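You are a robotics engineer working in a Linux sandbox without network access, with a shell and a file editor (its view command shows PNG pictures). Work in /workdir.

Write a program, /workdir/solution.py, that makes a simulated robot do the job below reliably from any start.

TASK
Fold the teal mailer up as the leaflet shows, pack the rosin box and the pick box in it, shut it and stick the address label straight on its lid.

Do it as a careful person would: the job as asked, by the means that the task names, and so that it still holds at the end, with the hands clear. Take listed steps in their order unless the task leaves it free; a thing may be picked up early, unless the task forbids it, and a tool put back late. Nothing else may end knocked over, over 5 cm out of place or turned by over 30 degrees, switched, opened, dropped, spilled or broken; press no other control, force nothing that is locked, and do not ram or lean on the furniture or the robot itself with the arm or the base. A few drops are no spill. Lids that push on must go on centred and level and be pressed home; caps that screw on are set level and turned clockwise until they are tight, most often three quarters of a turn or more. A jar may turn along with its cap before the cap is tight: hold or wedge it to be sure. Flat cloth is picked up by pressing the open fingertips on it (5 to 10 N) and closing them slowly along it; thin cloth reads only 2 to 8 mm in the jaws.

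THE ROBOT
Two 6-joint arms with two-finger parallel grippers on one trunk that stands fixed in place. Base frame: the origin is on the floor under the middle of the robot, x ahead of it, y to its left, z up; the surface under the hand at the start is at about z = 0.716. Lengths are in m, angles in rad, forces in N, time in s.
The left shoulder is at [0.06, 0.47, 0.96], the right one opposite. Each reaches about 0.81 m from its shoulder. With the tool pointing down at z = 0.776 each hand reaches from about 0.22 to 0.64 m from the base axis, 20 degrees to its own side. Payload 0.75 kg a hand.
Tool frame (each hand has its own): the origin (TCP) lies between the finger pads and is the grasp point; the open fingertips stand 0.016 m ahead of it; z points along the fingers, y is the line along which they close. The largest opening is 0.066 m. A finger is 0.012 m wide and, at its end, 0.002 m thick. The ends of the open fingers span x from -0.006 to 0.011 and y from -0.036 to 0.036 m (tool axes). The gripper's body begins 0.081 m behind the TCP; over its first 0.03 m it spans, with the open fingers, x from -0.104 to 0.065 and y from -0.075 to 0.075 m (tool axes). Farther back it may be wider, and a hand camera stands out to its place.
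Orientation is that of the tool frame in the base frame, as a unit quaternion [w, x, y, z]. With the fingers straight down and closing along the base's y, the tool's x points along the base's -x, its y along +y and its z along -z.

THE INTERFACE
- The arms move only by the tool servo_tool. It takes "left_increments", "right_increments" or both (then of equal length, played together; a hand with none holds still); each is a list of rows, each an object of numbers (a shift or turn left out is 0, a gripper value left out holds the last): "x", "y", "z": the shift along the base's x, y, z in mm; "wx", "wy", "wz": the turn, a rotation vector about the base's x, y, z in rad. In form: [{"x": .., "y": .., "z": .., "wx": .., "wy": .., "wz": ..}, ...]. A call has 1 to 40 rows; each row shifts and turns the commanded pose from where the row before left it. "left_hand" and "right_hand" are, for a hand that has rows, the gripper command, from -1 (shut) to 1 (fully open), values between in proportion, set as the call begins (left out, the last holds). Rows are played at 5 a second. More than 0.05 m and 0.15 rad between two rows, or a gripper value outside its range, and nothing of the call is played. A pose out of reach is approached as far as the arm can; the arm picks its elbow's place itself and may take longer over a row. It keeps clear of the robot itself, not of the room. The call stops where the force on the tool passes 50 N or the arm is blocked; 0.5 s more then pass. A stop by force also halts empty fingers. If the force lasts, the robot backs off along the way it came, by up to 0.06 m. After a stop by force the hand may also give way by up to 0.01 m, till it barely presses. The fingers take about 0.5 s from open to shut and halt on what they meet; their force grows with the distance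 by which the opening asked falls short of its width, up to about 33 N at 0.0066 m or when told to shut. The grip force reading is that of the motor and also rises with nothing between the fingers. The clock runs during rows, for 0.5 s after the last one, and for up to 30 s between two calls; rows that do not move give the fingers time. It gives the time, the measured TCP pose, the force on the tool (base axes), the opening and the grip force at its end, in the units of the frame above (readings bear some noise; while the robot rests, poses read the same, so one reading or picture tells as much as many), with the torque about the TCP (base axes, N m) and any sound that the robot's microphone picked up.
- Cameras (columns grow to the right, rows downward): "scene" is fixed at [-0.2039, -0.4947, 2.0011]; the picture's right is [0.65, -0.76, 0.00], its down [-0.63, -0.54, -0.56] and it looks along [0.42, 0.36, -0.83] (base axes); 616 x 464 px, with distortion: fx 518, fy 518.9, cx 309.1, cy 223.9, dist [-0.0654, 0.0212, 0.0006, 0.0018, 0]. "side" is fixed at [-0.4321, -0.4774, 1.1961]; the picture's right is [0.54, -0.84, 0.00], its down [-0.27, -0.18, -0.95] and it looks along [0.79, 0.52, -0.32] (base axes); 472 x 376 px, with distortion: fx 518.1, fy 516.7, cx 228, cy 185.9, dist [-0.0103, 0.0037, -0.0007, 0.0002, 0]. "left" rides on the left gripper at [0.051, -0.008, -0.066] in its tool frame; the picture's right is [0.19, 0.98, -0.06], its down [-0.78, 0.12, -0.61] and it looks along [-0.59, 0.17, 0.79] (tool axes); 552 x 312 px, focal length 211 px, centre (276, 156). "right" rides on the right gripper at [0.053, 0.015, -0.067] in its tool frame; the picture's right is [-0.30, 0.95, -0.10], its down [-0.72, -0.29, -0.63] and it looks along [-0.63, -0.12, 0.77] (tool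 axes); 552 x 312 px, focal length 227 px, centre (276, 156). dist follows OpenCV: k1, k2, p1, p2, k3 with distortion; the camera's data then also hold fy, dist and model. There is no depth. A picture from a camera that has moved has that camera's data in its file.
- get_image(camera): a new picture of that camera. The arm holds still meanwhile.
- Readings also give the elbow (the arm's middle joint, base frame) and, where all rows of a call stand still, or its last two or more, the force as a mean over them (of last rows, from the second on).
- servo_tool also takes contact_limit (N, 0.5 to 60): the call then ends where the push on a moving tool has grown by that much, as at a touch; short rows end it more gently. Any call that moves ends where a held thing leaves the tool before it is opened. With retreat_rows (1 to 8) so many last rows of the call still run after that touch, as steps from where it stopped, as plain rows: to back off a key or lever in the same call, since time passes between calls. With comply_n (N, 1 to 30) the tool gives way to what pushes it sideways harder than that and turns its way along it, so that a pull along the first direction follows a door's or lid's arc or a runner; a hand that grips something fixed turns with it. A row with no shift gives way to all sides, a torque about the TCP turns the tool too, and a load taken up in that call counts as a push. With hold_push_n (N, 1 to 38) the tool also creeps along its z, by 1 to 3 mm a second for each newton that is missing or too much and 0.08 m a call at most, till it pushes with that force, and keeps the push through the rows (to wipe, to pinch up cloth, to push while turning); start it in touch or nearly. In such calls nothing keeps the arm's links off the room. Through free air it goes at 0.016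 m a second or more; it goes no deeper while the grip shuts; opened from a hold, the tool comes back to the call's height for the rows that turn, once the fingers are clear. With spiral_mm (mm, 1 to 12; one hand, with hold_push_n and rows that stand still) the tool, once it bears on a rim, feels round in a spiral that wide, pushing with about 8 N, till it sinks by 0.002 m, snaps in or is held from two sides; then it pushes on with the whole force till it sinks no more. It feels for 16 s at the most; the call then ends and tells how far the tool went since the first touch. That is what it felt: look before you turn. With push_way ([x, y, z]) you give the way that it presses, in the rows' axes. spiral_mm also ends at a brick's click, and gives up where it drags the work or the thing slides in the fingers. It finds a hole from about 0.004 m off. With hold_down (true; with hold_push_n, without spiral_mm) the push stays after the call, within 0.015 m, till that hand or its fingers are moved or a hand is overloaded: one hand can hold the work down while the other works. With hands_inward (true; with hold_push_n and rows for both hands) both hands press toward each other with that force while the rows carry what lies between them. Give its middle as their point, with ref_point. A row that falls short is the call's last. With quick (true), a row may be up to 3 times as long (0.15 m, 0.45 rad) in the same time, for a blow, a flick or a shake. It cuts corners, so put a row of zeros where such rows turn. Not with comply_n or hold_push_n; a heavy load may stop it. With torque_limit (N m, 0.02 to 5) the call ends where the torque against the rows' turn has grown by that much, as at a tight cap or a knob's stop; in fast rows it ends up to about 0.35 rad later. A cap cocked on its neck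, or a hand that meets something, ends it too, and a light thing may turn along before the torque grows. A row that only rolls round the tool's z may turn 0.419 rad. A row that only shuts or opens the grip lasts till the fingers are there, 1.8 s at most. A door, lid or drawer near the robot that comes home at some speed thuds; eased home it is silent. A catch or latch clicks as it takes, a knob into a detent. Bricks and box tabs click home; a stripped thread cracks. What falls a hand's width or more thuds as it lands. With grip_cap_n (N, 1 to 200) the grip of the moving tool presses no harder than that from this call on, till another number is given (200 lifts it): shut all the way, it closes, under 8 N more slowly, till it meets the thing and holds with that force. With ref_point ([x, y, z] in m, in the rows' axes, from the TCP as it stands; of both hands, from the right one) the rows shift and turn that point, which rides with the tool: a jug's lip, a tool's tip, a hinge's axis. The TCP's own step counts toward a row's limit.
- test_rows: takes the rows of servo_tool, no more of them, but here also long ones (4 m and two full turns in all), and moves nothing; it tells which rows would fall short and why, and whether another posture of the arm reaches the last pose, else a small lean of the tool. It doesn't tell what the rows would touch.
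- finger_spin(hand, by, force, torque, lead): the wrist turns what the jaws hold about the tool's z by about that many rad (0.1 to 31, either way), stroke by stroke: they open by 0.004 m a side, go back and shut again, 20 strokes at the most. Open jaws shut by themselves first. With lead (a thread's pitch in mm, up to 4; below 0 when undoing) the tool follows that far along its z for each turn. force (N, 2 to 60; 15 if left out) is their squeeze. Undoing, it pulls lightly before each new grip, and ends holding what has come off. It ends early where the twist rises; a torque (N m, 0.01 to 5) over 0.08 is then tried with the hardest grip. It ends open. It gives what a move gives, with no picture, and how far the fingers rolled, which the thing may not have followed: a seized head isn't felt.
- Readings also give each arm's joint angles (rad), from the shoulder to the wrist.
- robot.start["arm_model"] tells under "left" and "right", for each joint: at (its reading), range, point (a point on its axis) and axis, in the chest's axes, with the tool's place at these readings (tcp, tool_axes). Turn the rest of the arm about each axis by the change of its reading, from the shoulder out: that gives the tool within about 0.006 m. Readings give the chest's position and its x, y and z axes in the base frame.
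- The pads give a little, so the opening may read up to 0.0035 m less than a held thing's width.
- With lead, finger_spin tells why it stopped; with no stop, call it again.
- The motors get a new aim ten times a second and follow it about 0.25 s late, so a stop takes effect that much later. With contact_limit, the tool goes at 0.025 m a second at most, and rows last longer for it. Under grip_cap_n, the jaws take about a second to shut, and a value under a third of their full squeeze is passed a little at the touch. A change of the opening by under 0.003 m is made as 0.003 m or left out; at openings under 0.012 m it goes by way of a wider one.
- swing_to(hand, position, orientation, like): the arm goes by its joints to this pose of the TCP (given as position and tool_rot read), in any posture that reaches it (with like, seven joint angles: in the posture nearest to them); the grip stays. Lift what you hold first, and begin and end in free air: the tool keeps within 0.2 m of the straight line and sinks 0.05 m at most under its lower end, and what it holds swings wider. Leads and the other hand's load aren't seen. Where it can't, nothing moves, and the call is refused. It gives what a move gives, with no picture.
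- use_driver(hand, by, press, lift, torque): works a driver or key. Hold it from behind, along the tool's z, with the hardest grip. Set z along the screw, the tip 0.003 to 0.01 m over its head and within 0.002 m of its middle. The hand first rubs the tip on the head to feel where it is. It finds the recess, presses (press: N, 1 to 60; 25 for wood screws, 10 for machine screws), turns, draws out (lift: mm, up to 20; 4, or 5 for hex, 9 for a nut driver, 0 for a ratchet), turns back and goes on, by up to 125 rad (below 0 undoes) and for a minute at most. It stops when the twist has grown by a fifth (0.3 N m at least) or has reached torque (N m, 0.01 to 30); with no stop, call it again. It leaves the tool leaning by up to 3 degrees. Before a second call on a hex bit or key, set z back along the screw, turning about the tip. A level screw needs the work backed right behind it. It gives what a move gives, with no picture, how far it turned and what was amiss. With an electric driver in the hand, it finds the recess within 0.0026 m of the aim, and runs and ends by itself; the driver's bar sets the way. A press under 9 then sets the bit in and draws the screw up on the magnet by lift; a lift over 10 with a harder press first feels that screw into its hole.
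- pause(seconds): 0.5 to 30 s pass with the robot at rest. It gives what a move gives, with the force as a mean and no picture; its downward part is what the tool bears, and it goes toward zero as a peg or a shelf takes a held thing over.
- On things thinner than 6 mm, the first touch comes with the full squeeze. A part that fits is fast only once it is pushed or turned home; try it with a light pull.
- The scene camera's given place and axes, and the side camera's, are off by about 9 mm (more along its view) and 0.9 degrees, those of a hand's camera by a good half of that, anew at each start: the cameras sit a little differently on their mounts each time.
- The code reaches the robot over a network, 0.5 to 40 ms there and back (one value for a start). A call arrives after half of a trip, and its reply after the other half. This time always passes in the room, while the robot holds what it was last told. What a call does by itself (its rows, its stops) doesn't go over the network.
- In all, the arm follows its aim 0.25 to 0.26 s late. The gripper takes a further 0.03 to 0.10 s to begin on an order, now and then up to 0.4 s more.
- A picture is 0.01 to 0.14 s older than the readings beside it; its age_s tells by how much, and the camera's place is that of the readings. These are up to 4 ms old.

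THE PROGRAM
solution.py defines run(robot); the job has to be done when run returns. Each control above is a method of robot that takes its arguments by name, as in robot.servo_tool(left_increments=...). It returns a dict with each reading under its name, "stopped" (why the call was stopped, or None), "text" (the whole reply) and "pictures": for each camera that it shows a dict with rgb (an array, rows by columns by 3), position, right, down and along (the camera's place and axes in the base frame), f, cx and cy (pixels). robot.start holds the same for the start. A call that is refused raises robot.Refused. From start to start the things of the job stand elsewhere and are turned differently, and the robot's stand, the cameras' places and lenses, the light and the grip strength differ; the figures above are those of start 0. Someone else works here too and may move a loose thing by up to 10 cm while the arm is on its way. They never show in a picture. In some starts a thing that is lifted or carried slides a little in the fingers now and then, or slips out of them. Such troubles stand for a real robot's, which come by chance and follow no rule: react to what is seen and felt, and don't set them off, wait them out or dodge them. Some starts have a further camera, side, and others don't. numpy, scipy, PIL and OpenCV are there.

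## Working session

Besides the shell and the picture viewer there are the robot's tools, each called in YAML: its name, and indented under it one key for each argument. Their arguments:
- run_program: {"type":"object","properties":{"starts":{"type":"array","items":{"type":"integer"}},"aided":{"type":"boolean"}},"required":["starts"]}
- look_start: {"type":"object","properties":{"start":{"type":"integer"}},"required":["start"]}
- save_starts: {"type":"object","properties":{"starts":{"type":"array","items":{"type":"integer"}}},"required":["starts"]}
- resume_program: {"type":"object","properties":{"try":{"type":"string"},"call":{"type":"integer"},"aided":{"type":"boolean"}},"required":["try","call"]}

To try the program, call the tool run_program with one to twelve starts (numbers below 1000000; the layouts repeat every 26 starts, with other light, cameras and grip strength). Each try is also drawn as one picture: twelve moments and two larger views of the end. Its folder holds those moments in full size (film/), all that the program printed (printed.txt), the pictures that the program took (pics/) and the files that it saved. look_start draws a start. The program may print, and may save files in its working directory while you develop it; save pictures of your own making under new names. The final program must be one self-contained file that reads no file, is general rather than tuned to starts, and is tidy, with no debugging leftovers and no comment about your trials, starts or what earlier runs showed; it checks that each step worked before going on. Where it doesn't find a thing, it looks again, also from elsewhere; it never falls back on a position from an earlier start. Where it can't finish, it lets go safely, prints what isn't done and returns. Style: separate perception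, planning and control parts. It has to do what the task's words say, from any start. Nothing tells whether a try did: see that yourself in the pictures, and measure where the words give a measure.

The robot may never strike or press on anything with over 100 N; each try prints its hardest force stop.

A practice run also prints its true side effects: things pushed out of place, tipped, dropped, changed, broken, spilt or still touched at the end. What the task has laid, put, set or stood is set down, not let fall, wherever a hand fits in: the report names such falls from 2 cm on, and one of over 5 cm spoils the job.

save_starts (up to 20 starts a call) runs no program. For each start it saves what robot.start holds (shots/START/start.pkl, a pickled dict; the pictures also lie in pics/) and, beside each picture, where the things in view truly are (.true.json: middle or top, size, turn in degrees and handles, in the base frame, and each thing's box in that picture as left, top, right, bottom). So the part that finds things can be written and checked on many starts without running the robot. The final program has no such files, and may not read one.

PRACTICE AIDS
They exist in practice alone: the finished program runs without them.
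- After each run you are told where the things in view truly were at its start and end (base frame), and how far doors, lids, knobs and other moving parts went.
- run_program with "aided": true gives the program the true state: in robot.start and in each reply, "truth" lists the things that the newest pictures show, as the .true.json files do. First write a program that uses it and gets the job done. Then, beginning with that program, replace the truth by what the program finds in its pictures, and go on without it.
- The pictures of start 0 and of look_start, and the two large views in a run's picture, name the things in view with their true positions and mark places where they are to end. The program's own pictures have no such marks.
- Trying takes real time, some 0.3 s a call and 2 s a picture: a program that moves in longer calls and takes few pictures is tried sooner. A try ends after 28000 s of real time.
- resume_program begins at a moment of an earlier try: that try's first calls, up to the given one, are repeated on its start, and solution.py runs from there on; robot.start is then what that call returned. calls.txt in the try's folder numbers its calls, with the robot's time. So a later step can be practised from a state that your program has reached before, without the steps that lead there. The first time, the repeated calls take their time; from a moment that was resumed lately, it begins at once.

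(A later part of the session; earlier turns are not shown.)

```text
truly, parts that move: teal mailer right back ear turns from 90 (shut) to 0 (open) degrees: 0 at the start, 0 to 0 on the way, 0 at the end; teal mailer right outer wall turns from 90 (shut) to 0 (open) degrees: -0 at the start, -0 to -0 on the way, -0 at the end; teal mailer right wall top turns from 90 (shut) to 0 (open) degrees: 0 at the start, 0 to 0 on the way, 0 at the end; teal mailer right lid wing turns from 90 (shut) to 0 (open) degrees: 0 at the start, 0 to 0 on the way, 0 at the end; teal mailer left inner wall turns from 90 (shut) to 0 (open) degrees: 0 at the start, 0 to 0 on the way, 0 at the end; teal mailer right inner wall turns from 90 (shut) to 0 (open) degrees: 0 at the start, 0 to 0 on the way, 0 at the end; teal mailer back wall turns from 90 (shut) to 0 (open) degrees: -0 at the start, -0 to -0 on the way, -0 at the end; teal mailer left wall top turns from 90 (shut) to 0 (open) degrees: 0 at the start, 0 to 0 on the way, 0 at the end

start 5: the program ran to its end; ended at 83 s after 53 calls; force stops 0; side effects: none; picture: runs/056_start5/film.png
truly, at the start (base frame, m): teal mailer middle [0.323, -0.123, 0.714], turned -99.0 degrees; rosin box middle [0.356, 0.168, 0.724], turned -96.0 degrees; teal mailer inside top [0.327, -0.124, 0.716], turned -99.0 degrees; pick box middle [0.46, 0.108, 0.723], turned -180.0 degrees; address label middle [0.248, -0.436, 0.788], turned -95.0 degrees; teal mailer right back ear middle [0.389, -0.249, 0.714], turned to 0.0 degrees (shut 90.0, open 0.0); label feeder middle [0.288, -0.44, 0.75], turned -95.0 degrees; teal mailer right wall top middle [0.298, -0.281, 0.714], turned to 0.0 degrees (shut 90.0, open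 0.0); teal mailer right inner wall middle [0.293, -0.315, 0.714], turned to 0.0 degrees (shut 90.0, open 0.0); teal mailer right lid wing middle [0.474, -0.254, 0.714], turned to 0.0 degrees (shut 90.0, open 0.0); teal mailer right outer wall middle [0.304, -0.247, 0.714], turned to -0.0 degrees (shut 90.0, open 0.0); teal mailer left inner wall middle [0.354, 0.069, 0.714], turned to 0.0 degrees (shut 90.0, open 0.0); teal mailer left wall top middle [0.349, 0.035, 0.714], turned to 0.0 degrees (shut 90.0, open 0.0); teal mailer left outer wall middle [0.343, 0.0, 0.714], turned to -0.0 degrees (shut 90.0, open 0.0); teal mailer back wall middle [0.408, -0.137, 0.714], turned to -0.0 degrees (shut 90.0, open 0.0); teal mailer left front ear middle [0.258, 0.002, 0.714], turned to -0.0 degrees (shut 90.0, open 0.0)
truly, at the end (base frame, m): teal mailer middle [0.323, -0.123, 0.714], turned -99.0 degrees; rosin box middle [0.356, 0.168, 0.724], turned -96.0 degrees; teal mailer inside top [0.327, -0.124, 0.716], turned -99.0 degrees; pick box middle [0.46, 0.108, 0.723], turned -180.0 degrees; address label middle [0.248, -0.436, 0.788], turned -95.0 degrees; teal mailer right wall top middle [0.298, -0.281, 0.714], turned to 0.0 degrees (shut 90.0, open 0.0); teal mailer right inner wall middle [0.293, -0.315, 0.714], turned to 0.0 degrees (shut 90.0, open 0.0); teal mailer right outer wall middle [0.304, -0.247, 0.714], turned to -0.0 degrees (shut 90.0, open 0.0); label feeder middle [0.288, -0.44, 0.75], turned -95.0 degrees; teal mailer right back ear middle [0.389, -0.249, 0.714], turned to 0.0 degrees (shut 90.0, open 0.0); teal mailer right front ear middle [0.222, -0.222, 0.714], turned to -0.0 degrees (shut 90.0, open 0.0); teal mailer right lid wing middle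 [0.474, -0.254, 0.714], turned to 0.0 degrees (shut 90.0, open 0.0); teal mailer back wall middle [0.408, -0.137, 0.714], turned to -0.0 degrees (shut 90.0, open 0.0); teal mailer front wall middle [0.239, -0.11, 0.714], turned to 0.0 degrees (shut 90.0, open 0.0); teal mailer left inner wall middle [0.354, 0.069, 0.714], turned to 0.0 degrees (shut 90.0, open 0.0); teal mailer lid middle [0.491, -0.15, 0.714], turned to -0.0 degrees (shut 90.0, open 0.0)
truly, parts that move: teal mailer right back ear turns from 90 (shut) to 0 (open) degrees: 0 at the start, 0 to 0 on the way, 0 at the end; teal mailer right wall top turns from 90 (shut) to 0 (open) degrees: 0 at the start, 0 to 0 on the way, 0 at the end; teal mailer right inner wall turns from 90 (shut) to 0 (open) degrees: 0 at the start, 0 to 0 on the way, 0 at the end; teal mailer right lid wing turns from 90 (shut) to 0 (open) degrees: 0 at the start, 0 to 0 on the way, 0 at the end; teal mailer right outer wall turns from 90 (shut) to 0 (open) degrees: -0 at the start, -0 to -0 on the way, -0 at the end; teal mailer left inner wall turns from 90 (shut) to 0 (open) degrees: 0 at the start, 0 to 0 on the way, 0 at the end; teal mailer left wall top turns from 90 (shut) to 0 (open) degrees: 0 at the start, 0 to 0 on the way, 0 at the end; teal mailer left outer wall turns from 90 (shut) to 0 (open) degrees: -0 at the start, -0 to -0 on the way, -0 at the end

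start 6: the program ran to its end; ended at 84 s after 53 calls; force stops 0; side effects: none; picture: runs/056_start6/film.png
truly, at the start (base frame, m): teal mailer middle [0.29, -0.133, 0.719], turned -85.0 degrees; rosin box middle [0.231, 0.133, 0.729], turned -71.0 degrees; teal mailer inside top [0.294, -0.132, 0.721], turned -85.0 degrees; pick box middle [0.398, 0.095, 0.728], turned -173.0 degrees; address label middle [0.273, -0.479, 0.793], turned -59.0 degrees; label feeder middle [0.308, -0.459, 0.755], turned -59.0 degrees; teal mailer right inner wall middle [0.307, -0.326, 0.719], turned to 0.0 degrees (shut 90.0, open 0.0); teal mailer left back ear middle [0.364, -0.012, 0.719], turned to 0.0 degrees (shut 90.0, open 0.0); teal mailer left inner wall middle [0.273, 0.061, 0.719], turned to 0.0 degrees (shut 90.0, open 0.0); teal mailer left wall top middle [0.276, 0.027, 0.719], turned to 0.0 degrees (shut 90.0, open 0.0); teal mailer left outer wall middle [0.279, -0.008, 0.719], turned to -0.0 degrees (shut 90.0, open 0.0); teal mailer right wall top middle [0.304, -0.292, 0.719], turned to 0.0 degrees (shut 90.0, open 0.0); teal mailer right back ear middle [0.384, -0.238, 0.719], turned to 0.0 degrees (shut 90.0, open 0.0); teal mailer left lid wing middle [0.45, -0.013, 0.719], turned to 0.0 degrees (shut 90.0, open 0.0); teal mailer right lid wing middle [0.468, -0.222, 0.719], turned to 0.0 degrees (shut 90.0, open 0.0); teal mailer right outer wall middle [0.301, -0.257, 0.719], turned to -0.0 degrees (shut 90.0, open 0.0)
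truly, at the end (base frame, m): teal mailer middle [0.29, -0.133, 0.719], turned -85.0 degrees; rosin box middle [0.231, 0.133, 0.729], turned -71.0 degrees; teal mailer inside top [0.294, -0.132, 0.721], turned -85.0 degrees; pick box middle [0.398, 0.095, 0.728], turned -173.0 degrees; address label middle [0.273, -0.479, 0.793], turned -59.0 degrees; teal mailer right wall top middle [0.304, -0.292, 0.719], turned to 0.0 degrees (shut 90.0, open 0.0); teal mailer right inner wall middle [0.307, -0.326, 0.719], turned to 0.0 degrees (shut 90.0, open 0.0); teal mailer right outer wall middle [0.301, -0.257, 0.719], turned to -0.0 degrees (shut 90.0, open 0.0); label feeder middle [0.308, -0.459, 0.755], turned -59.0 degrees; teal mailer right front ear middle [0.216, -0.253, 0.719], turned to -0.0 degrees (shut 90.0, open 0.0); teal mailer right back ear middle [0.384, -0.238, 0.719], turned to 0.0 degrees (shut 90.0, open 0.0); mailer leaflet middle [0.533, 0.399, 0.85], turned -88.0 degrees; teal mailer right lid wing middle [0.468, -0.222, 0.719], turned to 0.0 degrees (shut 90.0, open 0.0); teal mailer front wall middle [0.205, -0.14, 0.719], turned to 0.0 degrees (shut 90.0, open 0.0); teal mailer back wall middle [0.375, -0.125, 0.719], turned to -0.0 degrees (shut 90.0, open 0.0); teal mailer left inner wall middle [0.273, 0.061, 0.719], turned to 0.0 degrees (shut 90.0, open 0.0)
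truly, parts that move: teal mailer right inner wall turns from 90 (shut) to 0 (open) degrees: 0 at the start, 0 to 0 on the way, 0 at the end; teal mailer left back ear turns from 90 (shut) to 0 (open) degrees: 0 at the start, 0 to 0 on the way, 0 at the end; teal mailer left inner wall turns from 90 (shut) to 0 (open) degrees: 0 at the start, 0 to 0 on the way, 0 at the end; teal mailer left wall top turns from 90 (shut) to 0 (open) degrees: 0 at the start, 0 to 0 on the way, 0 at the end; teal mailer left outer wall turns from 90 (shut) to 0 (open) degrees: -0 at the start, -0 to -0 on the way, -0 at the end; teal mailer right wall top turns from 90 (shut) to 0 (open) degrees: 0 at the start, 0 to 0 on the way, 0 at the end; teal mailer right back ear turns from 90 (shut) to 0 (open) degrees: 0 at the start, 0 to 0 on the way, 0 at the end; teal mailer left lid wing turns from 90 (shut) to 0 (open) degrees: 0 at the start, 0 to 0 on the way, 0 at the end

start 7: the program ran to its end; ended at 89 s after 57 calls; force stops 0; side effects: none; picture: runs/056_start7/film.png
truly, at the start (base frame, m): teal mailer middle [0.283, -0.007, 0.722], turned -63.0 degrees; rosin box middle [0.273, 0.249, 0.731], turned -117.0 degrees; teal mailer inside top [0.287, -0.005, 0.724], turned -63.0 degrees; pick box middle [0.363, 0.273, 0.731], turned -54.0 degrees; address label middle [0.373, -0.358, 0.796], turned -94.0 degrees; teal mailer left lid wing middle [0.386, 0.164, 0.722], turned to 0.0 degrees (shut 90.0, open 0.0); teal mailer left back ear middle [0.306, 0.133, 0.722], turned to 0.0 degrees (shut 90.0, open 0.0); teal mailer right outer wall middle [0.34, -0.118, 0.722], turned to -0.0 degrees (shut 90.0, open 0.0); teal mailer lid middle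 [0.434, 0.07, 0.722], turned to -0.0 degrees (shut 90.0, open 0.0); teal mailer right wall top middle [0.356, -0.149, 0.722], turned to 0.0 degrees (shut 90.0, open 0.0); teal mailer right inner wall middle [0.372, -0.18, 0.722], turned to 0.0 degrees (shut 90.0, open 0.0); teal mailer right front ear middle [0.26, -0.147, 0.722], turned to -0.0 degrees (shut 90.0, open 0.0); teal mailer tuck flap middle [0.505, 0.107, 0.722], turned to -0.0 degrees (shut 90.0, open 0.0); teal mailer right back ear middle [0.41, -0.07, 0.722], turned to 0.0 degrees (shut 90.0, open 0.0); teal mailer back wall middle [0.359, 0.032, 0.722], turned to -0.0 degrees (shut 90.0, open 0.0); teal mailer left outer wall middle [0.226, 0.104, 0.722], turned to -0.0 degrees (shut 90.0, open 0.0)
truly, at the end (base frame, m): teal mailer middle [0.283, -0.007, 0.722], turned -63.0 degrees; rosin box middle [0.273, 0.249, 0.731], turned -117.0 degrees; teal mailer inside top [0.287, -0.005, 0.724], turned -63.0 degrees; pick box middle [0.363, 0.273, 0.731], turned -54.0 degrees; address label middle [0.373, -0.358, 0.796], turned -94.0 degrees; label feeder middle [0.414, -0.362, 0.758], turned -94.0 degrees; teal mailer right inner wall middle [0.372, -0.18, 0.722], turned to 0.0 degrees (shut 90.0, open 0.0); teal mailer right front ear middle [0.26, -0.147, 0.722], turned to -0.0 degrees (shut 90.0, open 0.0); teal mailer right wall top middle [0.356, -0.149, 0.722], turned to 0.0 degrees (shut 90.0, open 0.0); teal mailer left lid wing middle [0.386, 0.164, 0.722], turned to 0.0 degrees (shut 90.0, open 0.0); teal mailer left back ear middle [0.306, 0.133, 0.722], turned to 0.0 degrees (shut 90.0, open 0.0); teal mailer left inner wall middle [0.194, 0.166, 0.722], turned to 0.0 degrees (shut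 90.0, open 0.0); teal mailer right outer wall middle [0.34, -0.118, 0.722], turned to -0.0 degrees (shut 90.0, open 0.0); teal mailer left wall top middle [0.21, 0.135, 0.722], turned to 0.0 degrees (shut 90.0, open 0.0); mailer leaflet middle [0.535, 0.46, 0.853], turned -88.0 degrees; teal mailer left outer wall middle [0.226, 0.104, 0.722], turned to -0.0 degrees (shut 90.0, open 0.0)
truly, parts that move: teal mailer left lid wing turns from 90 (shut) to 0 (open) degrees: 0 at the start, 0 to 0 on the way, 0 at the end; teal mailer left back ear turns from 90 (shut) to 0 (open) degrees: 0 at the start, 0 to 0 on the way, 0 at the end; teal mailer right outer wall turns from 90 (shut) to 0 (open) degrees: -0 at the start, -0 to -0 on the way, -0 at the end; teal mailer lid turns from 90 (shut) to 0 (open) degrees: -0 at the start, -0 to -0 on the way, -0 at the end; teal mailer right wall top turns from 90 (shut) to 0 (open) degrees: 0 at the start, 0 to 0 on the way, 0 at the end; teal mailer right inner wall turns from 90 (shut) to 0 (open) degrees: 0 at the start, 0 to 0 on the way, 0 at the end; teal mailer right front ear turns from 90 (shut) to 0 (open) degrees: -0 at the start, -0 to -0 on the way, -0 at the end; teal mailer tuck flap turns from 90 (shut) to 0 (open) degrees: -0 at the start, -0 to -0 on the way, -0 at the end

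start 13: the program ran to its end; ended at 89 s after 57 calls; force stops 0; side effects: none; picture: runs/056_start13/film.png
truly, at the start (base frame, m): teal mailer middle [0.331, 0.014, 0.727], turned -101.0 degrees; rosin box middle [0.228, 0.272, 0.736], turned -67.0 degrees; teal mailer inside top [0.335, 0.013, 0.729], turned -101.0 degrees; pick box middle [0.398, 0.339, 0.735], turned 32.0 degrees; address label middle [0.462, -0.254, 0.801], turned -101.0 degrees; teal mailer right outer wall middle [0.308, -0.109, 0.727], turned to -0.0 degrees (shut 90.0, open 0.0); teal mailer right wall top middle [0.301, -0.143, 0.727], turned to 0.0 degrees (shut 90.0, open 0.0); teal mailer right back ear middle [0.393, -0.113, 0.727], turned to 0.0 degrees (shut 90.0, open 0.0); teal mailer right inner wall middle [0.295, -0.177, 0.727], turned to 0.0 degrees (shut 90.0, open 0.0); teal mailer right front ear middle [0.227, -0.082, 0.727], turned to -0.0 degrees (shut 90.0, open 0.0); teal mailer back wall middle [0.415, -0.002, 0.727], turned to -0.0 degrees (shut 90.0, open 0.0); teal mailer right lid wing middle [0.478, -0.12, 0.727], turned to 0.0 degrees (shut 90.0, open 0.0); teal mailer front wall middle [0.247, 0.03, 0.727], turned to 0.0 degrees (shut 90.0, open 0.0); teal mailer lid middle [0.497, -0.017, 0.727], turned to -0.0 degrees (shut 90.0, open 0.0); label feeder middle [0.502, -0.262, 0.763], turned -101.0 degrees; teal mailer left inner wall middle [0.366, 0.205, 0.727], turned to 0.0 degrees (shut 90.0, open 0.0)
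truly, at the end (base frame, m): teal mailer middle [0.331, 0.014, 0.727], turned -101.0 degrees; rosin box middle [0.228, 0.272, 0.736], turned -67.0 degrees; teal mailer inside top [0.335, 0.013, 0.729], turned -101.0 degrees; pick box middle [0.398, 0.339, 0.735], turned 32.0 degrees; address label middle [0.462, -0.254, 0.801], turned -101.0 degrees; teal mailer left inner wall middle [0.366, 0.205, 0.727], turned to 0.0 degrees (shut 90.0, open 0.0); teal mailer right inner wall middle [0.295, -0.177, 0.727], turned to 0.0 degrees (shut 90.0, open 0.0); teal mailer left wall top middle [0.36, 0.171, 0.727], turned to 0.0 degrees (shut 90.0, open 0.0); teal mailer right wall top middle [0.301, -0.143, 0.727], turned to 0.0 degrees (shut 90.0, open 0.0); label feeder middle [0.502, -0.262, 0.763], turned -101.0 degrees; teal mailer left front ear middle [0.269, 0.141, 0.727], turned to -0.0 degrees (shut 90.0, open 0.0); teal mailer left outer wall middle [0.354, 0.137, 0.727], turned to -0.0 degrees (shut 90.0, open 0.0); teal mailer right outer wall middle [0.308, -0.109, 0.727], turned to -0.0 degrees (shut 90.0, open 0.0); teal mailer right back ear middle [0.393, -0.113, 0.727], turned to 0.0 degrees (shut 90.0, open 0.0); teal mailer right front ear middle [0.227, -0.082, 0.727], turned to -0.0 degrees (shut 90.0, open 0.0); teal mailer left back ear middle [0.434, 0.111, 0.727], turned to 0.0 degrees (shut 90.0, open 0.0)
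truly, parts that move: teal mailer right outer wall turns from 90 (shut) to 0 (open) degrees: -0 at the start, -0 to -0 on the way, -0 at the end; teal mailer right wall top turns from 90 (shut) to 0 (open) degrees: 0 at the start, 0 to 0 on the way, 0 at the end; teal mailer right back ear turns from 90 (shut) to 0 (open) degrees: 0 at the start, 0 to 0 on the way, 0 at the end; teal mailer right inner wall turns from 90 (shut) to 0 (open) degrees: 0 at the start, 0 to 0 on the way, 0 at the end; teal mailer right front ear turns from 90 (shut) to 0 (open) degrees: -0 at the start, -0 to -0 on the way, -0 at the end; teal mailer back wall turns from 90 (shut) to 0 (open) degrees: -0 at the start, -0 to -0 on the way, -0 at the end; teal mailer right lid wing turns from 90 (shut) to 0 (open) degrees: 0 at the start, 0 to 0 on the way, 0 at the end; teal mailer front wall turns from 90 (shut) to 0 (open) degrees: 0 at the start, 0 to 0 on the way, 0 at the end

start 15: the program ran to its end; ended at 83 s after 53 calls; force stops 0; side effects: none; picture: runs/056_start15/film.png
truly, at the start (base frame, m): teal mailer middle [0.317, 0.053, 0.721], turned -80.0 degrees; rosin box middle [0.318, 0.337, 0.731], turned -92.0 degrees; teal mailer inside top [0.321, 0.054, 0.722], turned -80.0 degrees; pick box middle [0.402, 0.335, 0.73], turned -68.0 degrees; address label middle [0.465, -0.295, 0.794], turned -60.0 degrees; teal mailer right outer wall middle [0.339, -0.07, 0.721], turned to -0.0 degrees (shut 90.0, open 0.0); teal mailer right wall top middle [0.345, -0.104, 0.721], turned to 0.0 degrees (shut 90.0, open 0.0); teal mailer right back ear middle [0.42, -0.044, 0.721], turned to 0.0 degrees (shut 90.0, open 0.0); teal mailer right inner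 wall middle [0.351, -0.138, 0.721], turned to 0.0 degrees (shut 90.0, open 0.0); teal mailer right front ear middle [0.255, -0.073, 0.721], turned to -0.0 degrees (shut 90.0, open 0.0); teal mailer back wall middle [0.402, 0.068, 0.721], turned to -0.0 degrees (shut 90.0, open 0.0); teal mailer right lid wing middle [0.503, -0.02, 0.721], turned to 0.0 degrees (shut 90.0, open 0.0); teal mailer front wall middle [0.233, 0.038, 0.721], turned to 0.0 degrees (shut 90.0, open 0.0); teal mailer lid middle [0.484, 0.083, 0.721], turned to -0.0 degrees (shut 90.0, open 0.0); teal mailer left back ear middle [0.38, 0.18, 0.721], turned to 0.0 degrees (shut 90.0, open 0.0); teal mailer left lid wing middle [0.466, 0.187, 0.721], turned to 0.0 degrees (shut 90.0, open 0.0)
truly, at the end (base frame, m): teal mailer middle [0.317, 0.053, 0.721], turned -80.0 degrees; rosin box middle [0.318, 0.337, 0.731], turned -92.0 degrees; teal mailer inside top [0.321, 0.054, 0.722], turned -80.0 degrees; pick box middle [0.402, 0.335, 0.73], turned -68.0 degrees; address label middle [0.465, -0.295, 0.794], turned -60.0 degrees; teal mailer left inner wall middle [0.283, 0.244, 0.721], turned to 0.0 degrees (shut 90.0, open 0.0); teal mailer left wall top middle [0.289, 0.211, 0.721], turned to 0.0 degrees (shut 90.0, open 0.0); teal mailer left outer wall middle [0.295, 0.176, 0.721], turned to -0.0 degrees (shut 90.0, open 0.0); label feeder middle [0.5, -0.275, 0.757], turned -60.0 degrees; teal mailer left back ear middle [0.38, 0.18, 0.721], turned to 0.0 degrees (shut 90.0, open 0.0); teal mailer right inner wall middle [0.351, -0.138, 0.721], turned to 0.0 degrees (shut 90.0, open 0.0); teal mailer left front ear middle [0.214, 0.15, 0.721], turned to -0.0 degrees (shut 90.0, open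 0.0); teal mailer right wall top middle [0.345, -0.104, 0.721], turned to 0.0 degrees (shut 90.0, open 0.0); teal mailer left lid wing middle [0.466, 0.187, 0.721], turned to 0.0 degrees (shut 90.0, open 0.0); teal mailer right outer wall middle [0.339, -0.07, 0.721], turned to -0.0 degrees (shut 90.0, open 0.0); teal mailer right front ear middle [0.255, -0.073, 0.721], turned to -0.0 degrees (shut 90.0, open 0.0)
truly, parts that move: teal mailer right outer wall turns from 90 (shut) to 0 (open) degrees: -0 at the start, -0 to -0 on the way, -0 at the end; teal mailer right wall top turns from 90 (shut) to 0 (open) degrees: 0 at the start, 0 to 0 on the way, 0 at the end; teal mailer right back ear turns from 90 (shut) to 0 (open) degrees: 0 at the start, 0 to 0 on the way, 0 at the end; teal mailer right inner wall turns from 90 (shut) to 0 (open) degrees: 0 at the start, 0 to 0 on the way, 0 at the end; teal mailer right front ear turns from 90 (shut) to 0 (open) degrees: -0 at the start, -0 to -0 on the way, -0 at the end; teal mailer back wall turns from 90 (shut) to 0 (open) degrees: -0 at the start, -0 to -0 on the way, -0 at the end; teal mailer right lid wing turns from 90 (shut) to 0 (open) degrees: 0 at the start, 0 to 0 on the way, 0 at the end; teal mailer front wall turns from 90 (shut) to 0 (open) degrees: 0 at the start, 0 to 0 on the way, 0 at the end

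start 16: the program ran to its end; ended at 89 s after 57 calls; force stops 0; side effects: none; picture: runs/056_start16/film.png
truly, at the start (base frame, m): teal mailer middle [0.231, -0.013, 0.719], turned -82.0 degrees; rosin box middle [0.252, 0.287, 0.73], turned -102.0 degrees; teal mailer inside top [0.235, -0.013, 0.721], turned -82.0 degrees; pick box middle [0.386, 0.302, 0.728], turned -65.0 degrees; address label middle [0.385, -0.311, 0.793], turned -92.0 degrees; teal mailer right lid wing middle [0.413, -0.095, 0.719], turned to 0.0 degrees (shut 90.0, open 0.0); teal mailer right back ear middle [0.33, -0.115, 0.719], turned to 0.0 degrees (shut 90.0, open 0.0); teal mailer lid middle [0.399, 0.009, 0.719], turned to -0.0 degrees (shut 90.0, open 0.0); label feeder middle [0.425, -0.312, 0.755], turned -92.0 degrees; teal mailer back wall middle [0.316, -0.002, 0.719], turned to -0.0 degrees (shut 90.0, open 0.0); teal mailer right outer wall middle [0.248, -0.137, 0.719], turned to -0.0 degrees (shut 90.0, open 0.0); teal mailer right wall top middle [0.253, -0.172, 0.719], turned to 0.0 degrees (shut 90.0, open 0.0); teal mailer right inner wall middle [0.257, -0.206, 0.719], turned to 0.0 degrees (shut 90.0, open 0.0); teal mailer tuck flap middle [0.479, 0.02, 0.719], turned to -0.0 degrees (shut 90.0, open 0.0); teal mailer right front ear middle [0.163, -0.137, 0.719], turned to -0.0 degrees (shut 90.0, open 0.0); teal mailer left lid wing middle [0.385, 0.113, 0.719], turned to 0.0 degrees (shut 90.0, open 0.0)
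truly, at the end (base frame, m): teal mailer middle [0.231, -0.013, 0.719], turned -82.0 degrees; rosin box middle [0.252, 0.287, 0.73], turned -102.0 degrees; teal mailer inside top [0.235, -0.013, 0.721], turned -82.0 degrees; pick box middle [0.386, 0.302, 0.728], turned -65.0 degrees; address label middle [0.385, -0.311, 0.793], turned -92.0 degrees; label feeder middle [0.425, -0.312, 0.755], turned -92.0 degrees; teal mailer right inner wall middle [0.257, -0.206, 0.719], turned to 0.0 degrees (shut 90.0, open 0.0); teal mailer right wall top middle [0.253, -0.172, 0.719], turned to 0.0 degrees (shut 90.0, open 0.0); teal mailer left inner wall middle [0.205, 0.179, 0.719], turned to 0.0 degrees (shut 90.0, open 0.0); teal mailer right outer wall middle [0.248, -0.137, 0.719], turned to -0.0 degrees (shut 90.0, open 0.0); teal mailer left wall top middle [0.21, 0.145, 0.719], turned to 0.0 degrees (shut 90.0, open 0.0); teal mailer right back ear middle [0.33, -0.115, 0.719], turned to 0.0 degrees (shut 90.0, open 0.0); teal mailer left back ear middle [0.299, 0.111, 0.719], turned to 0.0 degrees (shut 90.0, open 0.0); teal mailer left lid wing middle [0.385, 0.113, 0.719], turned to 0.0 degrees (shut 90.0, open 0.0); teal mailer left outer wall middle [0.215, 0.11, 0.719], turned to -0.0 degrees (shut 90.0, open 0.0); teal mailer right front ear middle [0.163, -0.137, 0.719], turned to -0.0 degrees (shut 90.0, open 0.0)
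truly, parts that move: teal mailer right lid wing turns from 90 (shut) to 0 (open) degrees: 0 at the start, 0 to 0 on the way, 0 at the end; teal mailer right back ear turns from 90 (shut) to 0 (open) degrees: 0 at the start, 0 to 0 on the way, 0 at the end; teal mailer lid turns from 90 (shut) to 0 (open) degrees: -0 at the start, -0 to -0 on the way, -0 at the end; teal mailer back wall turns from 90 (shut) to 0 (open) degrees: -0 at the start, -0 to -0 on the way, -0 at the end; teal mailer right outer wall turns from 90 (shut) to 0 (open) degrees: -0 at the start, -0 to -0 on the way, -0 at the end; teal mailer right wall top turns from 90 (shut) to 0 (open) degrees: 0 at the start, 0 to 0 on the way, 0 at the end; teal mailer right inner wall turns from 90 (shut) to 0 (open) degrees: 0 at the start, 0 to 0 on the way, 0 at the end; teal mailer tuck flap turns from 90 (shut) to 0 (open) degrees: -0 at the start, -0 to -0 on the way, -0 at the end

start 19: the program ran to its end; ended at 83 s after 53 calls; force stops 0; side effects: none; picture: runs/056_start19/film.png
truly, at the start (base frame, m): teal mailer middle [0.309, 0.104, 0.723], turned -87.0 degrees; rosin box middle [0.378, 0.304, 0.732], turned -77.0 degrees; teal mailer inside top [0.313, 0.104, 0.724], turned -87.0 degrees; pick box middle [0.477, 0.3, 0.732], turned -99.0 degrees; address label middle [0.271, -0.239, 0.796], turned -125.0 degrees; teal mailer right wall top middle [0.318, -0.055, 0.723], turned to 0.0 degrees (shut 90.0, open 0.0); teal mailer right inner wall middle [0.32, -0.09, 0.723], turned to 0.0 degrees (shut 90.0, open 0.0); teal mailer right outer wall middle [0.316, -0.021, 0.723], turned to -0.0 degrees (shut 90.0, open 0.0); teal mailer right back ear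 middle [0.4, -0.004, 0.723], turned to 0.0 degrees (shut 90.0, open 0.0); teal mailer right front ear middle [0.232, -0.014, 0.723], turned to -0.0 degrees (shut 90.0, open 0.0); teal mailer right lid wing middle [0.484, 0.01, 0.723], turned to 0.0 degrees (shut 90.0, open 0.0); label feeder middle [0.304, -0.262, 0.759], turned -125.0 degrees; teal mailer back wall middle [0.394, 0.109, 0.723], turned to -0.0 degrees (shut 90.0, open 0.0); teal mailer front wall middle [0.224, 0.099, 0.723], turned to 0.0 degrees (shut 90.0, open 0.0); teal mailer lid middle [0.478, 0.114, 0.723], turned to -0.0 degrees (shut 90.0, open 0.0); teal mailer left lid wing middle [0.472, 0.219, 0.723], turned to 0.0 degrees (shut 90.0, open 0.0)
truly, at the end (base frame, m): teal mailer middle [0.309, 0.104, 0.723], turned -87.0 degrees; rosin box middle [0.378, 0.304, 0.732], turned -77.0 degrees; teal mailer inside top [0.313, 0.104, 0.724], turned -87.0 degrees; pick box middle [0.477, 0.3, 0.732], turned -99.0 degrees; address label middle [0.271, -0.239, 0.796], turned -125.0 degrees; label feeder middle [0.304, -0.262, 0.759], turned -125.0 degrees; teal mailer left inner wall middle [0.297, 0.298, 0.723], turned to 0.0 degrees (shut 90.0, open 0.0); teal mailer left wall top middle [0.299, 0.264, 0.723], turned to 0.0 degrees (shut 90.0, open 0.0); teal mailer left outer wall middle [0.301, 0.229, 0.723], turned to -0.0 degrees (shut 90.0, open 0.0); teal mailer left back ear middle [0.386, 0.223, 0.723], turned to 0.0 degrees (shut 90.0, open 0.0); teal mailer left front ear middle [0.218, 0.213, 0.723], turned to -0.0 degrees (shut 90.0, open 0.0); teal mailer left lid wing middle [0.472, 0.219, 0.723], turned to 0.0 degrees (shut 90.0, open 0.0); teal mailer back wall middle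 [0.394, 0.109, 0.723], turned to -0.0 degrees (shut 90.0, open 0.0); teal mailer right inner wall middle [0.32, -0.09, 0.723], turned to 0.0 degrees (shut 90.0, open 0.0); teal mailer front wall middle [0.224, 0.099, 0.723], turned to 0.0 degrees (shut 90.0, open 0.0); teal mailer right wall top middle [0.318, -0.055, 0.723], turned to 0.0 degrees (shut 90.0, open 0.0)
truly, parts that move: teal mailer right wall top turns from 90 (shut) to 0 (open) degrees: 0 at the start, 0 to 0 on the way, 0 at the end; teal mailer right inner wall turns from 90 (shut) to 0 (open) degrees: 0 at the start, 0 to 0 on the way, 0 at the end; teal mailer right outer wall turns from 90 (shut) to 0 (open) degrees: -0 at the start, -0 to -0 on the way, -0 at the end; teal mailer right back ear turns from 90 (shut) to 0 (open) degrees: 0 at the start, 0 to 0 on the way, 0 at the end; teal mailer right front ear turns from 90 (shut) to 0 (open) degrees: -0 at the start, -0 to -0 on the way, -0 at the end; teal mailer right lid wing turns from 90 (shut) to 0 (open) degrees: 0 at the start, 0 to 0 on the way, 0 at the end; teal mailer back wall turns from 90 (shut) to 0 (open) degrees: -0 at the start, -0 to -0 on the way, -0 at the end; teal mailer front wall turns from 90 (shut) to 0 (open) degrees: 0 at the start, 0 to 0 on the way, 0 at the end

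start 23: the program ran to its end; ended at 87 s after 55 calls; force stops 0; side effects: none; picture: runs/056_start23/film.png
truly, at the start (base frame, m): teal mailer middle [0.343, 0.006, 0.727], turned -114.0 degrees; rosin box middle [0.415, 0.316, 0.736], turned -117.0 degrees; teal mailer inside top [0.346, 0.005, 0.728], turned -114.0 degrees; pick box middle [0.513, 0.281, 0.735], turned 27.0 degrees; address label middle [0.234, -0.259, 0.801], turned -119.0 degrees; teal mailer left inner wall middle [0.421, 0.184, 0.727], turned to 0.0 degrees (shut 90.0, open 0.0); teal mailer left front ear middle [0.312, 0.145, 0.727], turned to -0.0 degrees (shut 90.0, open 0.0); teal mailer left wall top middle [0.407, 0.153, 0.727], turned to 0.0 degrees (shut 90.0, open 0.0); teal mailer left outer wall middle [0.393, 0.121, 0.727], turned to -0.0 degrees (shut 90.0, open 0.0); teal mailer right outer wall middle [0.292, -0.108, 0.727], turned to -0.0 degrees (shut 90.0, open 0.0); teal mailer right front ear middle [0.22, -0.064, 0.727], turned to -0.0 degrees (shut 90.0, open 0.0); teal mailer front wall middle [0.265, 0.041, 0.727], turned to 0.0 degrees (shut 90.0, open 0.0); teal mailer right wall top middle [0.278, -0.14, 0.727], turned to 0.0 degrees (shut 90.0, open 0.0); teal mailer right back ear middle [0.374, -0.132, 0.727], turned to 0.0 degrees (shut 90.0, open 0.0); teal mailer right inner wall middle [0.264, -0.171, 0.727], turned to 0.0 degrees (shut 90.0, open 0.0); teal mailer back wall middle [0.421, -0.028, 0.727], turned to -0.0 degrees (shut 90.0, open 0.0)
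truly, at the end (base frame, m): teal mailer middle [0.343, 0.006, 0.727], turned -114.0 degrees; rosin box middle [0.415, 0.316, 0.736], turned -117.0 degrees; teal mailer inside top [0.346, 0.005, 0.728], turned -114.0 degrees; pick box middle [0.513, 0.281, 0.735], turned 27.0 degrees; address label middle [0.234, -0.259, 0.801], turned -119.0 degrees; label feeder middle [0.27, -0.279, 0.763], turned -119.0 degrees; teal mailer right inner wall middle [0.264, -0.171, 0.727], turned to 0.0 degrees (shut 90.0, open 0.0); teal mailer left front ear middle [0.312, 0.145, 0.727], turned to -0.0 degrees (shut 90.0, open 0.0); teal mailer right wall top middle [0.278, -0.14, 0.727], turned to 0.0 degrees (shut 90.0, open 0.0); teal mailer left inner wall middle [0.421, 0.184, 0.727], turned to 0.0 degrees (shut 90.0, open 0.0); teal mailer left wall top middle [0.407, 0.153, 0.727], turned to 0.0 degrees (shut 90.0, open 0.0); teal mailer right back ear middle [0.374, -0.132, 0.727], turned to 0.0 degrees (shut 90.0, open 0.0); teal mailer right outer wall middle [0.292, -0.108, 0.727], turned to -0.0 degrees (shut 90.0, open 0.0); teal mailer left outer wall middle [0.393, 0.121, 0.727], turned to -0.0 degrees (shut 90.0, open 0.0); teal mailer right lid wing middle [0.455, -0.158, 0.727], turned to 0.0 degrees (shut 90.0, open 0.0); teal mailer right front ear middle [0.22, -0.064, 0.727], turned to -0.0 degrees (shut 90.0, open 0.0)
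truly, parts that move: teal mailer left inner wall turns from 90 (shut) to 0 (open) degrees: 0 at the start, 0 to 0 on the way, 0 at the end; teal mailer left front ear turns from 90 (shut) to 0 (open) degrees: -0 at the start, -0 to -0 on the way, -0 at the end; teal mailer left wall top turns from 90 (shut) to 0 (open) degrees: 0 at the start, 0 to 0 on the way, 0 at the end; teal mailer left outer wall turns from 90 (shut) to 0 (open) degrees: -0 at the start, -0 to -0 on the way, -0 at the end; teal mailer right outer wall turns from 90 (shut) to 0 (open) degrees: -0 at the start, -0 to -0 on the way, -0 at the end; teal mailer right front ear turns from 90 (shut) to 0 (open) degrees: -0 at the start, -0 to -0 on the way, -0 at the end; teal mailer front wall turns from 90 (shut) to 0 (open) degrees: 0 at the start, 0 to 0 on the way, 0 at the end; teal mailer right wall top turns from 90 (shut) to 0 (open) degrees: 0 at the start, 0 to 0 on the way, 0 at the end

start 25: the program ran to its end; ended at 89 s after 57 calls; force stops 0; side effects: none; picture: runs/056_start25/film.png
truly, at the start (base frame, m): teal mailer middle [0.351, -0.016, 0.716], turned -36.0 degrees; rosin box middle [0.267, 0.299, 0.725], turned -73.0 degrees; teal mailer inside top [0.354, -0.013, 0.718], turned -36.0 degrees; pick box middle [0.34, 0.33, 0.725], turned 111.0 degrees; address label middle [0.436, -0.295, 0.79], turned -82.0 degrees; teal mailer right front ear middle [0.394, -0.151, 0.716], turned to -0.0 degrees (shut 90.0, open 0.0); teal mailer right outer wall middle [0.452, -0.09, 0.716], turned to -0.0 degrees (shut 90.0, open 0.0); teal mailer right wall top middle [0.481, -0.11, 0.716], turned to 0.0 degrees (shut 90.0, open 0.0); teal mailer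 front wall middle [0.301, -0.085, 0.716], turned to 0.0 degrees (shut 90.0, open 0.0); teal mailer right inner wall middle [0.508, -0.13, 0.716], turned to 0.0 degrees (shut 90.0, open 0.0); label feeder middle [0.476, -0.289, 0.752], turned -82.0 degrees; teal mailer right back ear middle [0.493, -0.015, 0.716], turned to 0.0 degrees (shut 90.0, open 0.0); teal mailer back wall middle [0.402, 0.053, 0.716], turned to -0.0 degrees (shut 90.0, open 0.0); teal mailer left lid wing middle [0.366, 0.183, 0.716], turned to 0.0 degrees (shut 90.0, open 0.0); teal mailer left front ear middle [0.21, -0.017, 0.716], turned to -0.0 degrees (shut 90.0, open 0.0); teal mailer right lid wing middle [0.536, 0.059, 0.716], turned to 0.0 degrees (shut 90.0, open 0.0)
truly, at the end (base frame, m): teal mailer middle [0.351, -0.016, 0.716], turned -36.0 degrees; rosin box middle [0.267, 0.299, 0.725], turned -73.0 degrees; teal mailer inside top [0.354, -0.013, 0.718], turned -36.0 degrees; pick box middle [0.34, 0.33, 0.725], turned 111.0 degrees; address label middle [0.436, -0.295, 0.79], turned -82.0 degrees; label feeder middle [0.476, -0.289, 0.752], turned -82.0 degrees; teal mailer left lid wing middle [0.366, 0.183, 0.716], turned to 0.0 degrees (shut 90.0, open 0.0); teal mailer right front ear middle [0.394, -0.151, 0.716], turned to -0.0 degrees (shut 90.0, open 0.0); teal mailer left back ear middle [0.309, 0.119, 0.716], turned to 0.0 degrees (shut 90.0, open 0.0); teal mailer front wall middle [0.301, -0.085, 0.716], turned to 0.0 degrees (shut 90.0, open 0.0); teal mailer tuck flap middle [0.498, 0.186, 0.716], turned to -0.0 degrees (shut 90.0, open 0.0); teal mailer left inner wall middle [0.194, 0.098, 0.716], turned to 0.0 degrees (shut 90.0, open 0.0); teal mailer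 lid middle [0.451, 0.121, 0.716], turned to -0.0 degrees (shut 90.0, open 0.0); teal mailer left wall top middle [0.222, 0.078, 0.716], turned to 0.0 degrees (shut 90.0, open 0.0); mailer leaflet middle [0.503, 0.537, 0.848], turned -92.0 degrees; teal mailer left outer wall middle [0.25, 0.058, 0.716], turned to -0.0 degrees (shut 90.0, open 0.0)
truly, parts that move: teal mailer right front ear turns from 90 (shut) to 0 (open) degrees: -0 at the start, -0 to -0 on the way, -0 at the end; teal mailer right outer wall turns from 90 (shut) to 0 (open) degrees: -0 at the start, -0 to -0 on the way, -0 at the end; teal mailer right wall top turns from 90 (shut) to 0 (open) degrees: 0 at the start, 0 to 0 on the way, 0 at the end; teal mailer front wall turns from 90 (shut) to 0 (open) degrees: 0 at the start, 0 to 0 on the way, 0 at the end; teal mailer right inner wall turns from 90 (shut) to 0 (open) degrees: 0 at the start, 0 to 0 on the way, 0 at the end; teal mailer right back ear turns from 90 (shut) to 0 (open) degrees: 0 at the start, 0 to 0 on the way, 0 at the end; teal mailer back wall turns from 90 (shut) to 0 (open) degrees: -0 at the start, -0 to -0 on the way, -0 at the end; teal mailer left lid wing turns from 90 (shut) to 0 (open) degrees: 0 at the start, 0 to 0 on the way, 0 at the end
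```

```bash
cd /workdir; for d in runs/056_*; do echo $d $(grep -E " see " $d/log.txt | awk '{printf "%s%d/%d ", substr($3,1,2),$4,$5*100}') $(grep -cE "EXC|reach|stopp" $d/log.txt); done
```

```text
runs/056_start0 sc181/51 si188/49 le178/94 le192/92 le100/78 le197/95 le107/92 le76/90 le169/98 ri181/92 ri142/92 ri131/93 ri143/86 ri68/71 ri117/81 ri133/92 ri123/96 ri198/99 0
runs/056_start13 sc349/94 si158/59 le192/95 le177/93 le164/87 le233/94 le77/90 le193/95 le150/96 le84/86 le199/94 ri174/95 ri186/96 ri150/95 ri179/95 ri64/71 ri159/94 ri140/88 ri98/90 ri187/96 0
runs/056_start15 sc292/82 si320/87 le188/97 le177/91 le143/91 le172/86 le69/74 le172/94 le140/94 le81/84 le173/93 ri177/94 ri200/91 ri103/84 ri208/90 ri146/98 ri65/86 ri156/93 0
runs/056_start16 sc272/89 si184/50 le154/100 le195/99 le140/96 le170/88 le108/73 le197/98 le123/96 le103/92 le177/97 ri145/97 ri148/99 ri104/95 ri169/94 ri55/76 ri182/94 ri97/96 ri75/90 ri141/94 0
runs/056_start19 sc288/77 si259/71 le188/96 le179/95 le126/84 le132/84 le60/65 le121/92 le113/86 le111/91 le197/86 ri219/95 ri240/89 ri111/75 ri250/83 ri147/92 ri70/89 ri155/87 0
runs/056_start2 sc244/66 si355/96 le184/92 le185/93 le97/92 le191/93 le129/91 le73/88 le170/97 ri206/95 ri156/96 ri162/96 ri163/93 ri110/94 ri136/91 ri163/95 ri143/97 ri218/98 0
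runs/056_start23 sc278/81 si358/96 le156/96 le156/96 le175/83 le94/82 le171/80 le104/95 le83/86 le170/96 ri199/98 ri191/91 ri172/91 ri251/94 ri116/79 ri229/94 ri158/96 ri101/92 ri193/96 0
runs/056_start25 sc280/75 si333/90 le175/97 le169/92 le146/96 le155/90 le95/72 le175/84 le132/90 le128/98 le217/99 ri150/97 ri177/95 ri149/94 ri181/94 ri108/86 ri172/93 ri116/91 ri100/97 ri179/95 0
runs/056_start3 sc139/54 si306/85 le227/94 le229/89 le133/85 le236/92 le149/97 le62/94 le159/96 ri188/97 ri155/93 ri139/97 ri144/100 ri99/90 ri119/93 ri121/97 ri134/96 ri232/97 0
runs/056_start5 sc174/64 si354/96 le201/91 le206/87 le111/90 le229/97 le142/96 le78/87 le145/94 ri205/97 ri192/96 ri153/96 ri169/94 ri103/90 ri148/94 ri150/97 ri135/92 ri224/96 0
runs/056_start6 sc314/86 si244/67 le209/93 le257/93 le106/82 le260/92 le156/98 le67/77 le168/92 ri192/89 ri180/99 ri140/86 ri165/85 ri95/87 ri141/85 ri133/94 ri111/85 ri200/91 0
runs/056_start7 sc202/59 si274/74 le192/97 le173/91 le148/94 le152/94 le63/69 le141/90 le151/93 le117/95 le207/100 ri193/94 ri215/93 ri137/91 ri189/92 ri97/81 ri206/94 ri134/92 ri85/89 ri179/94 0
```

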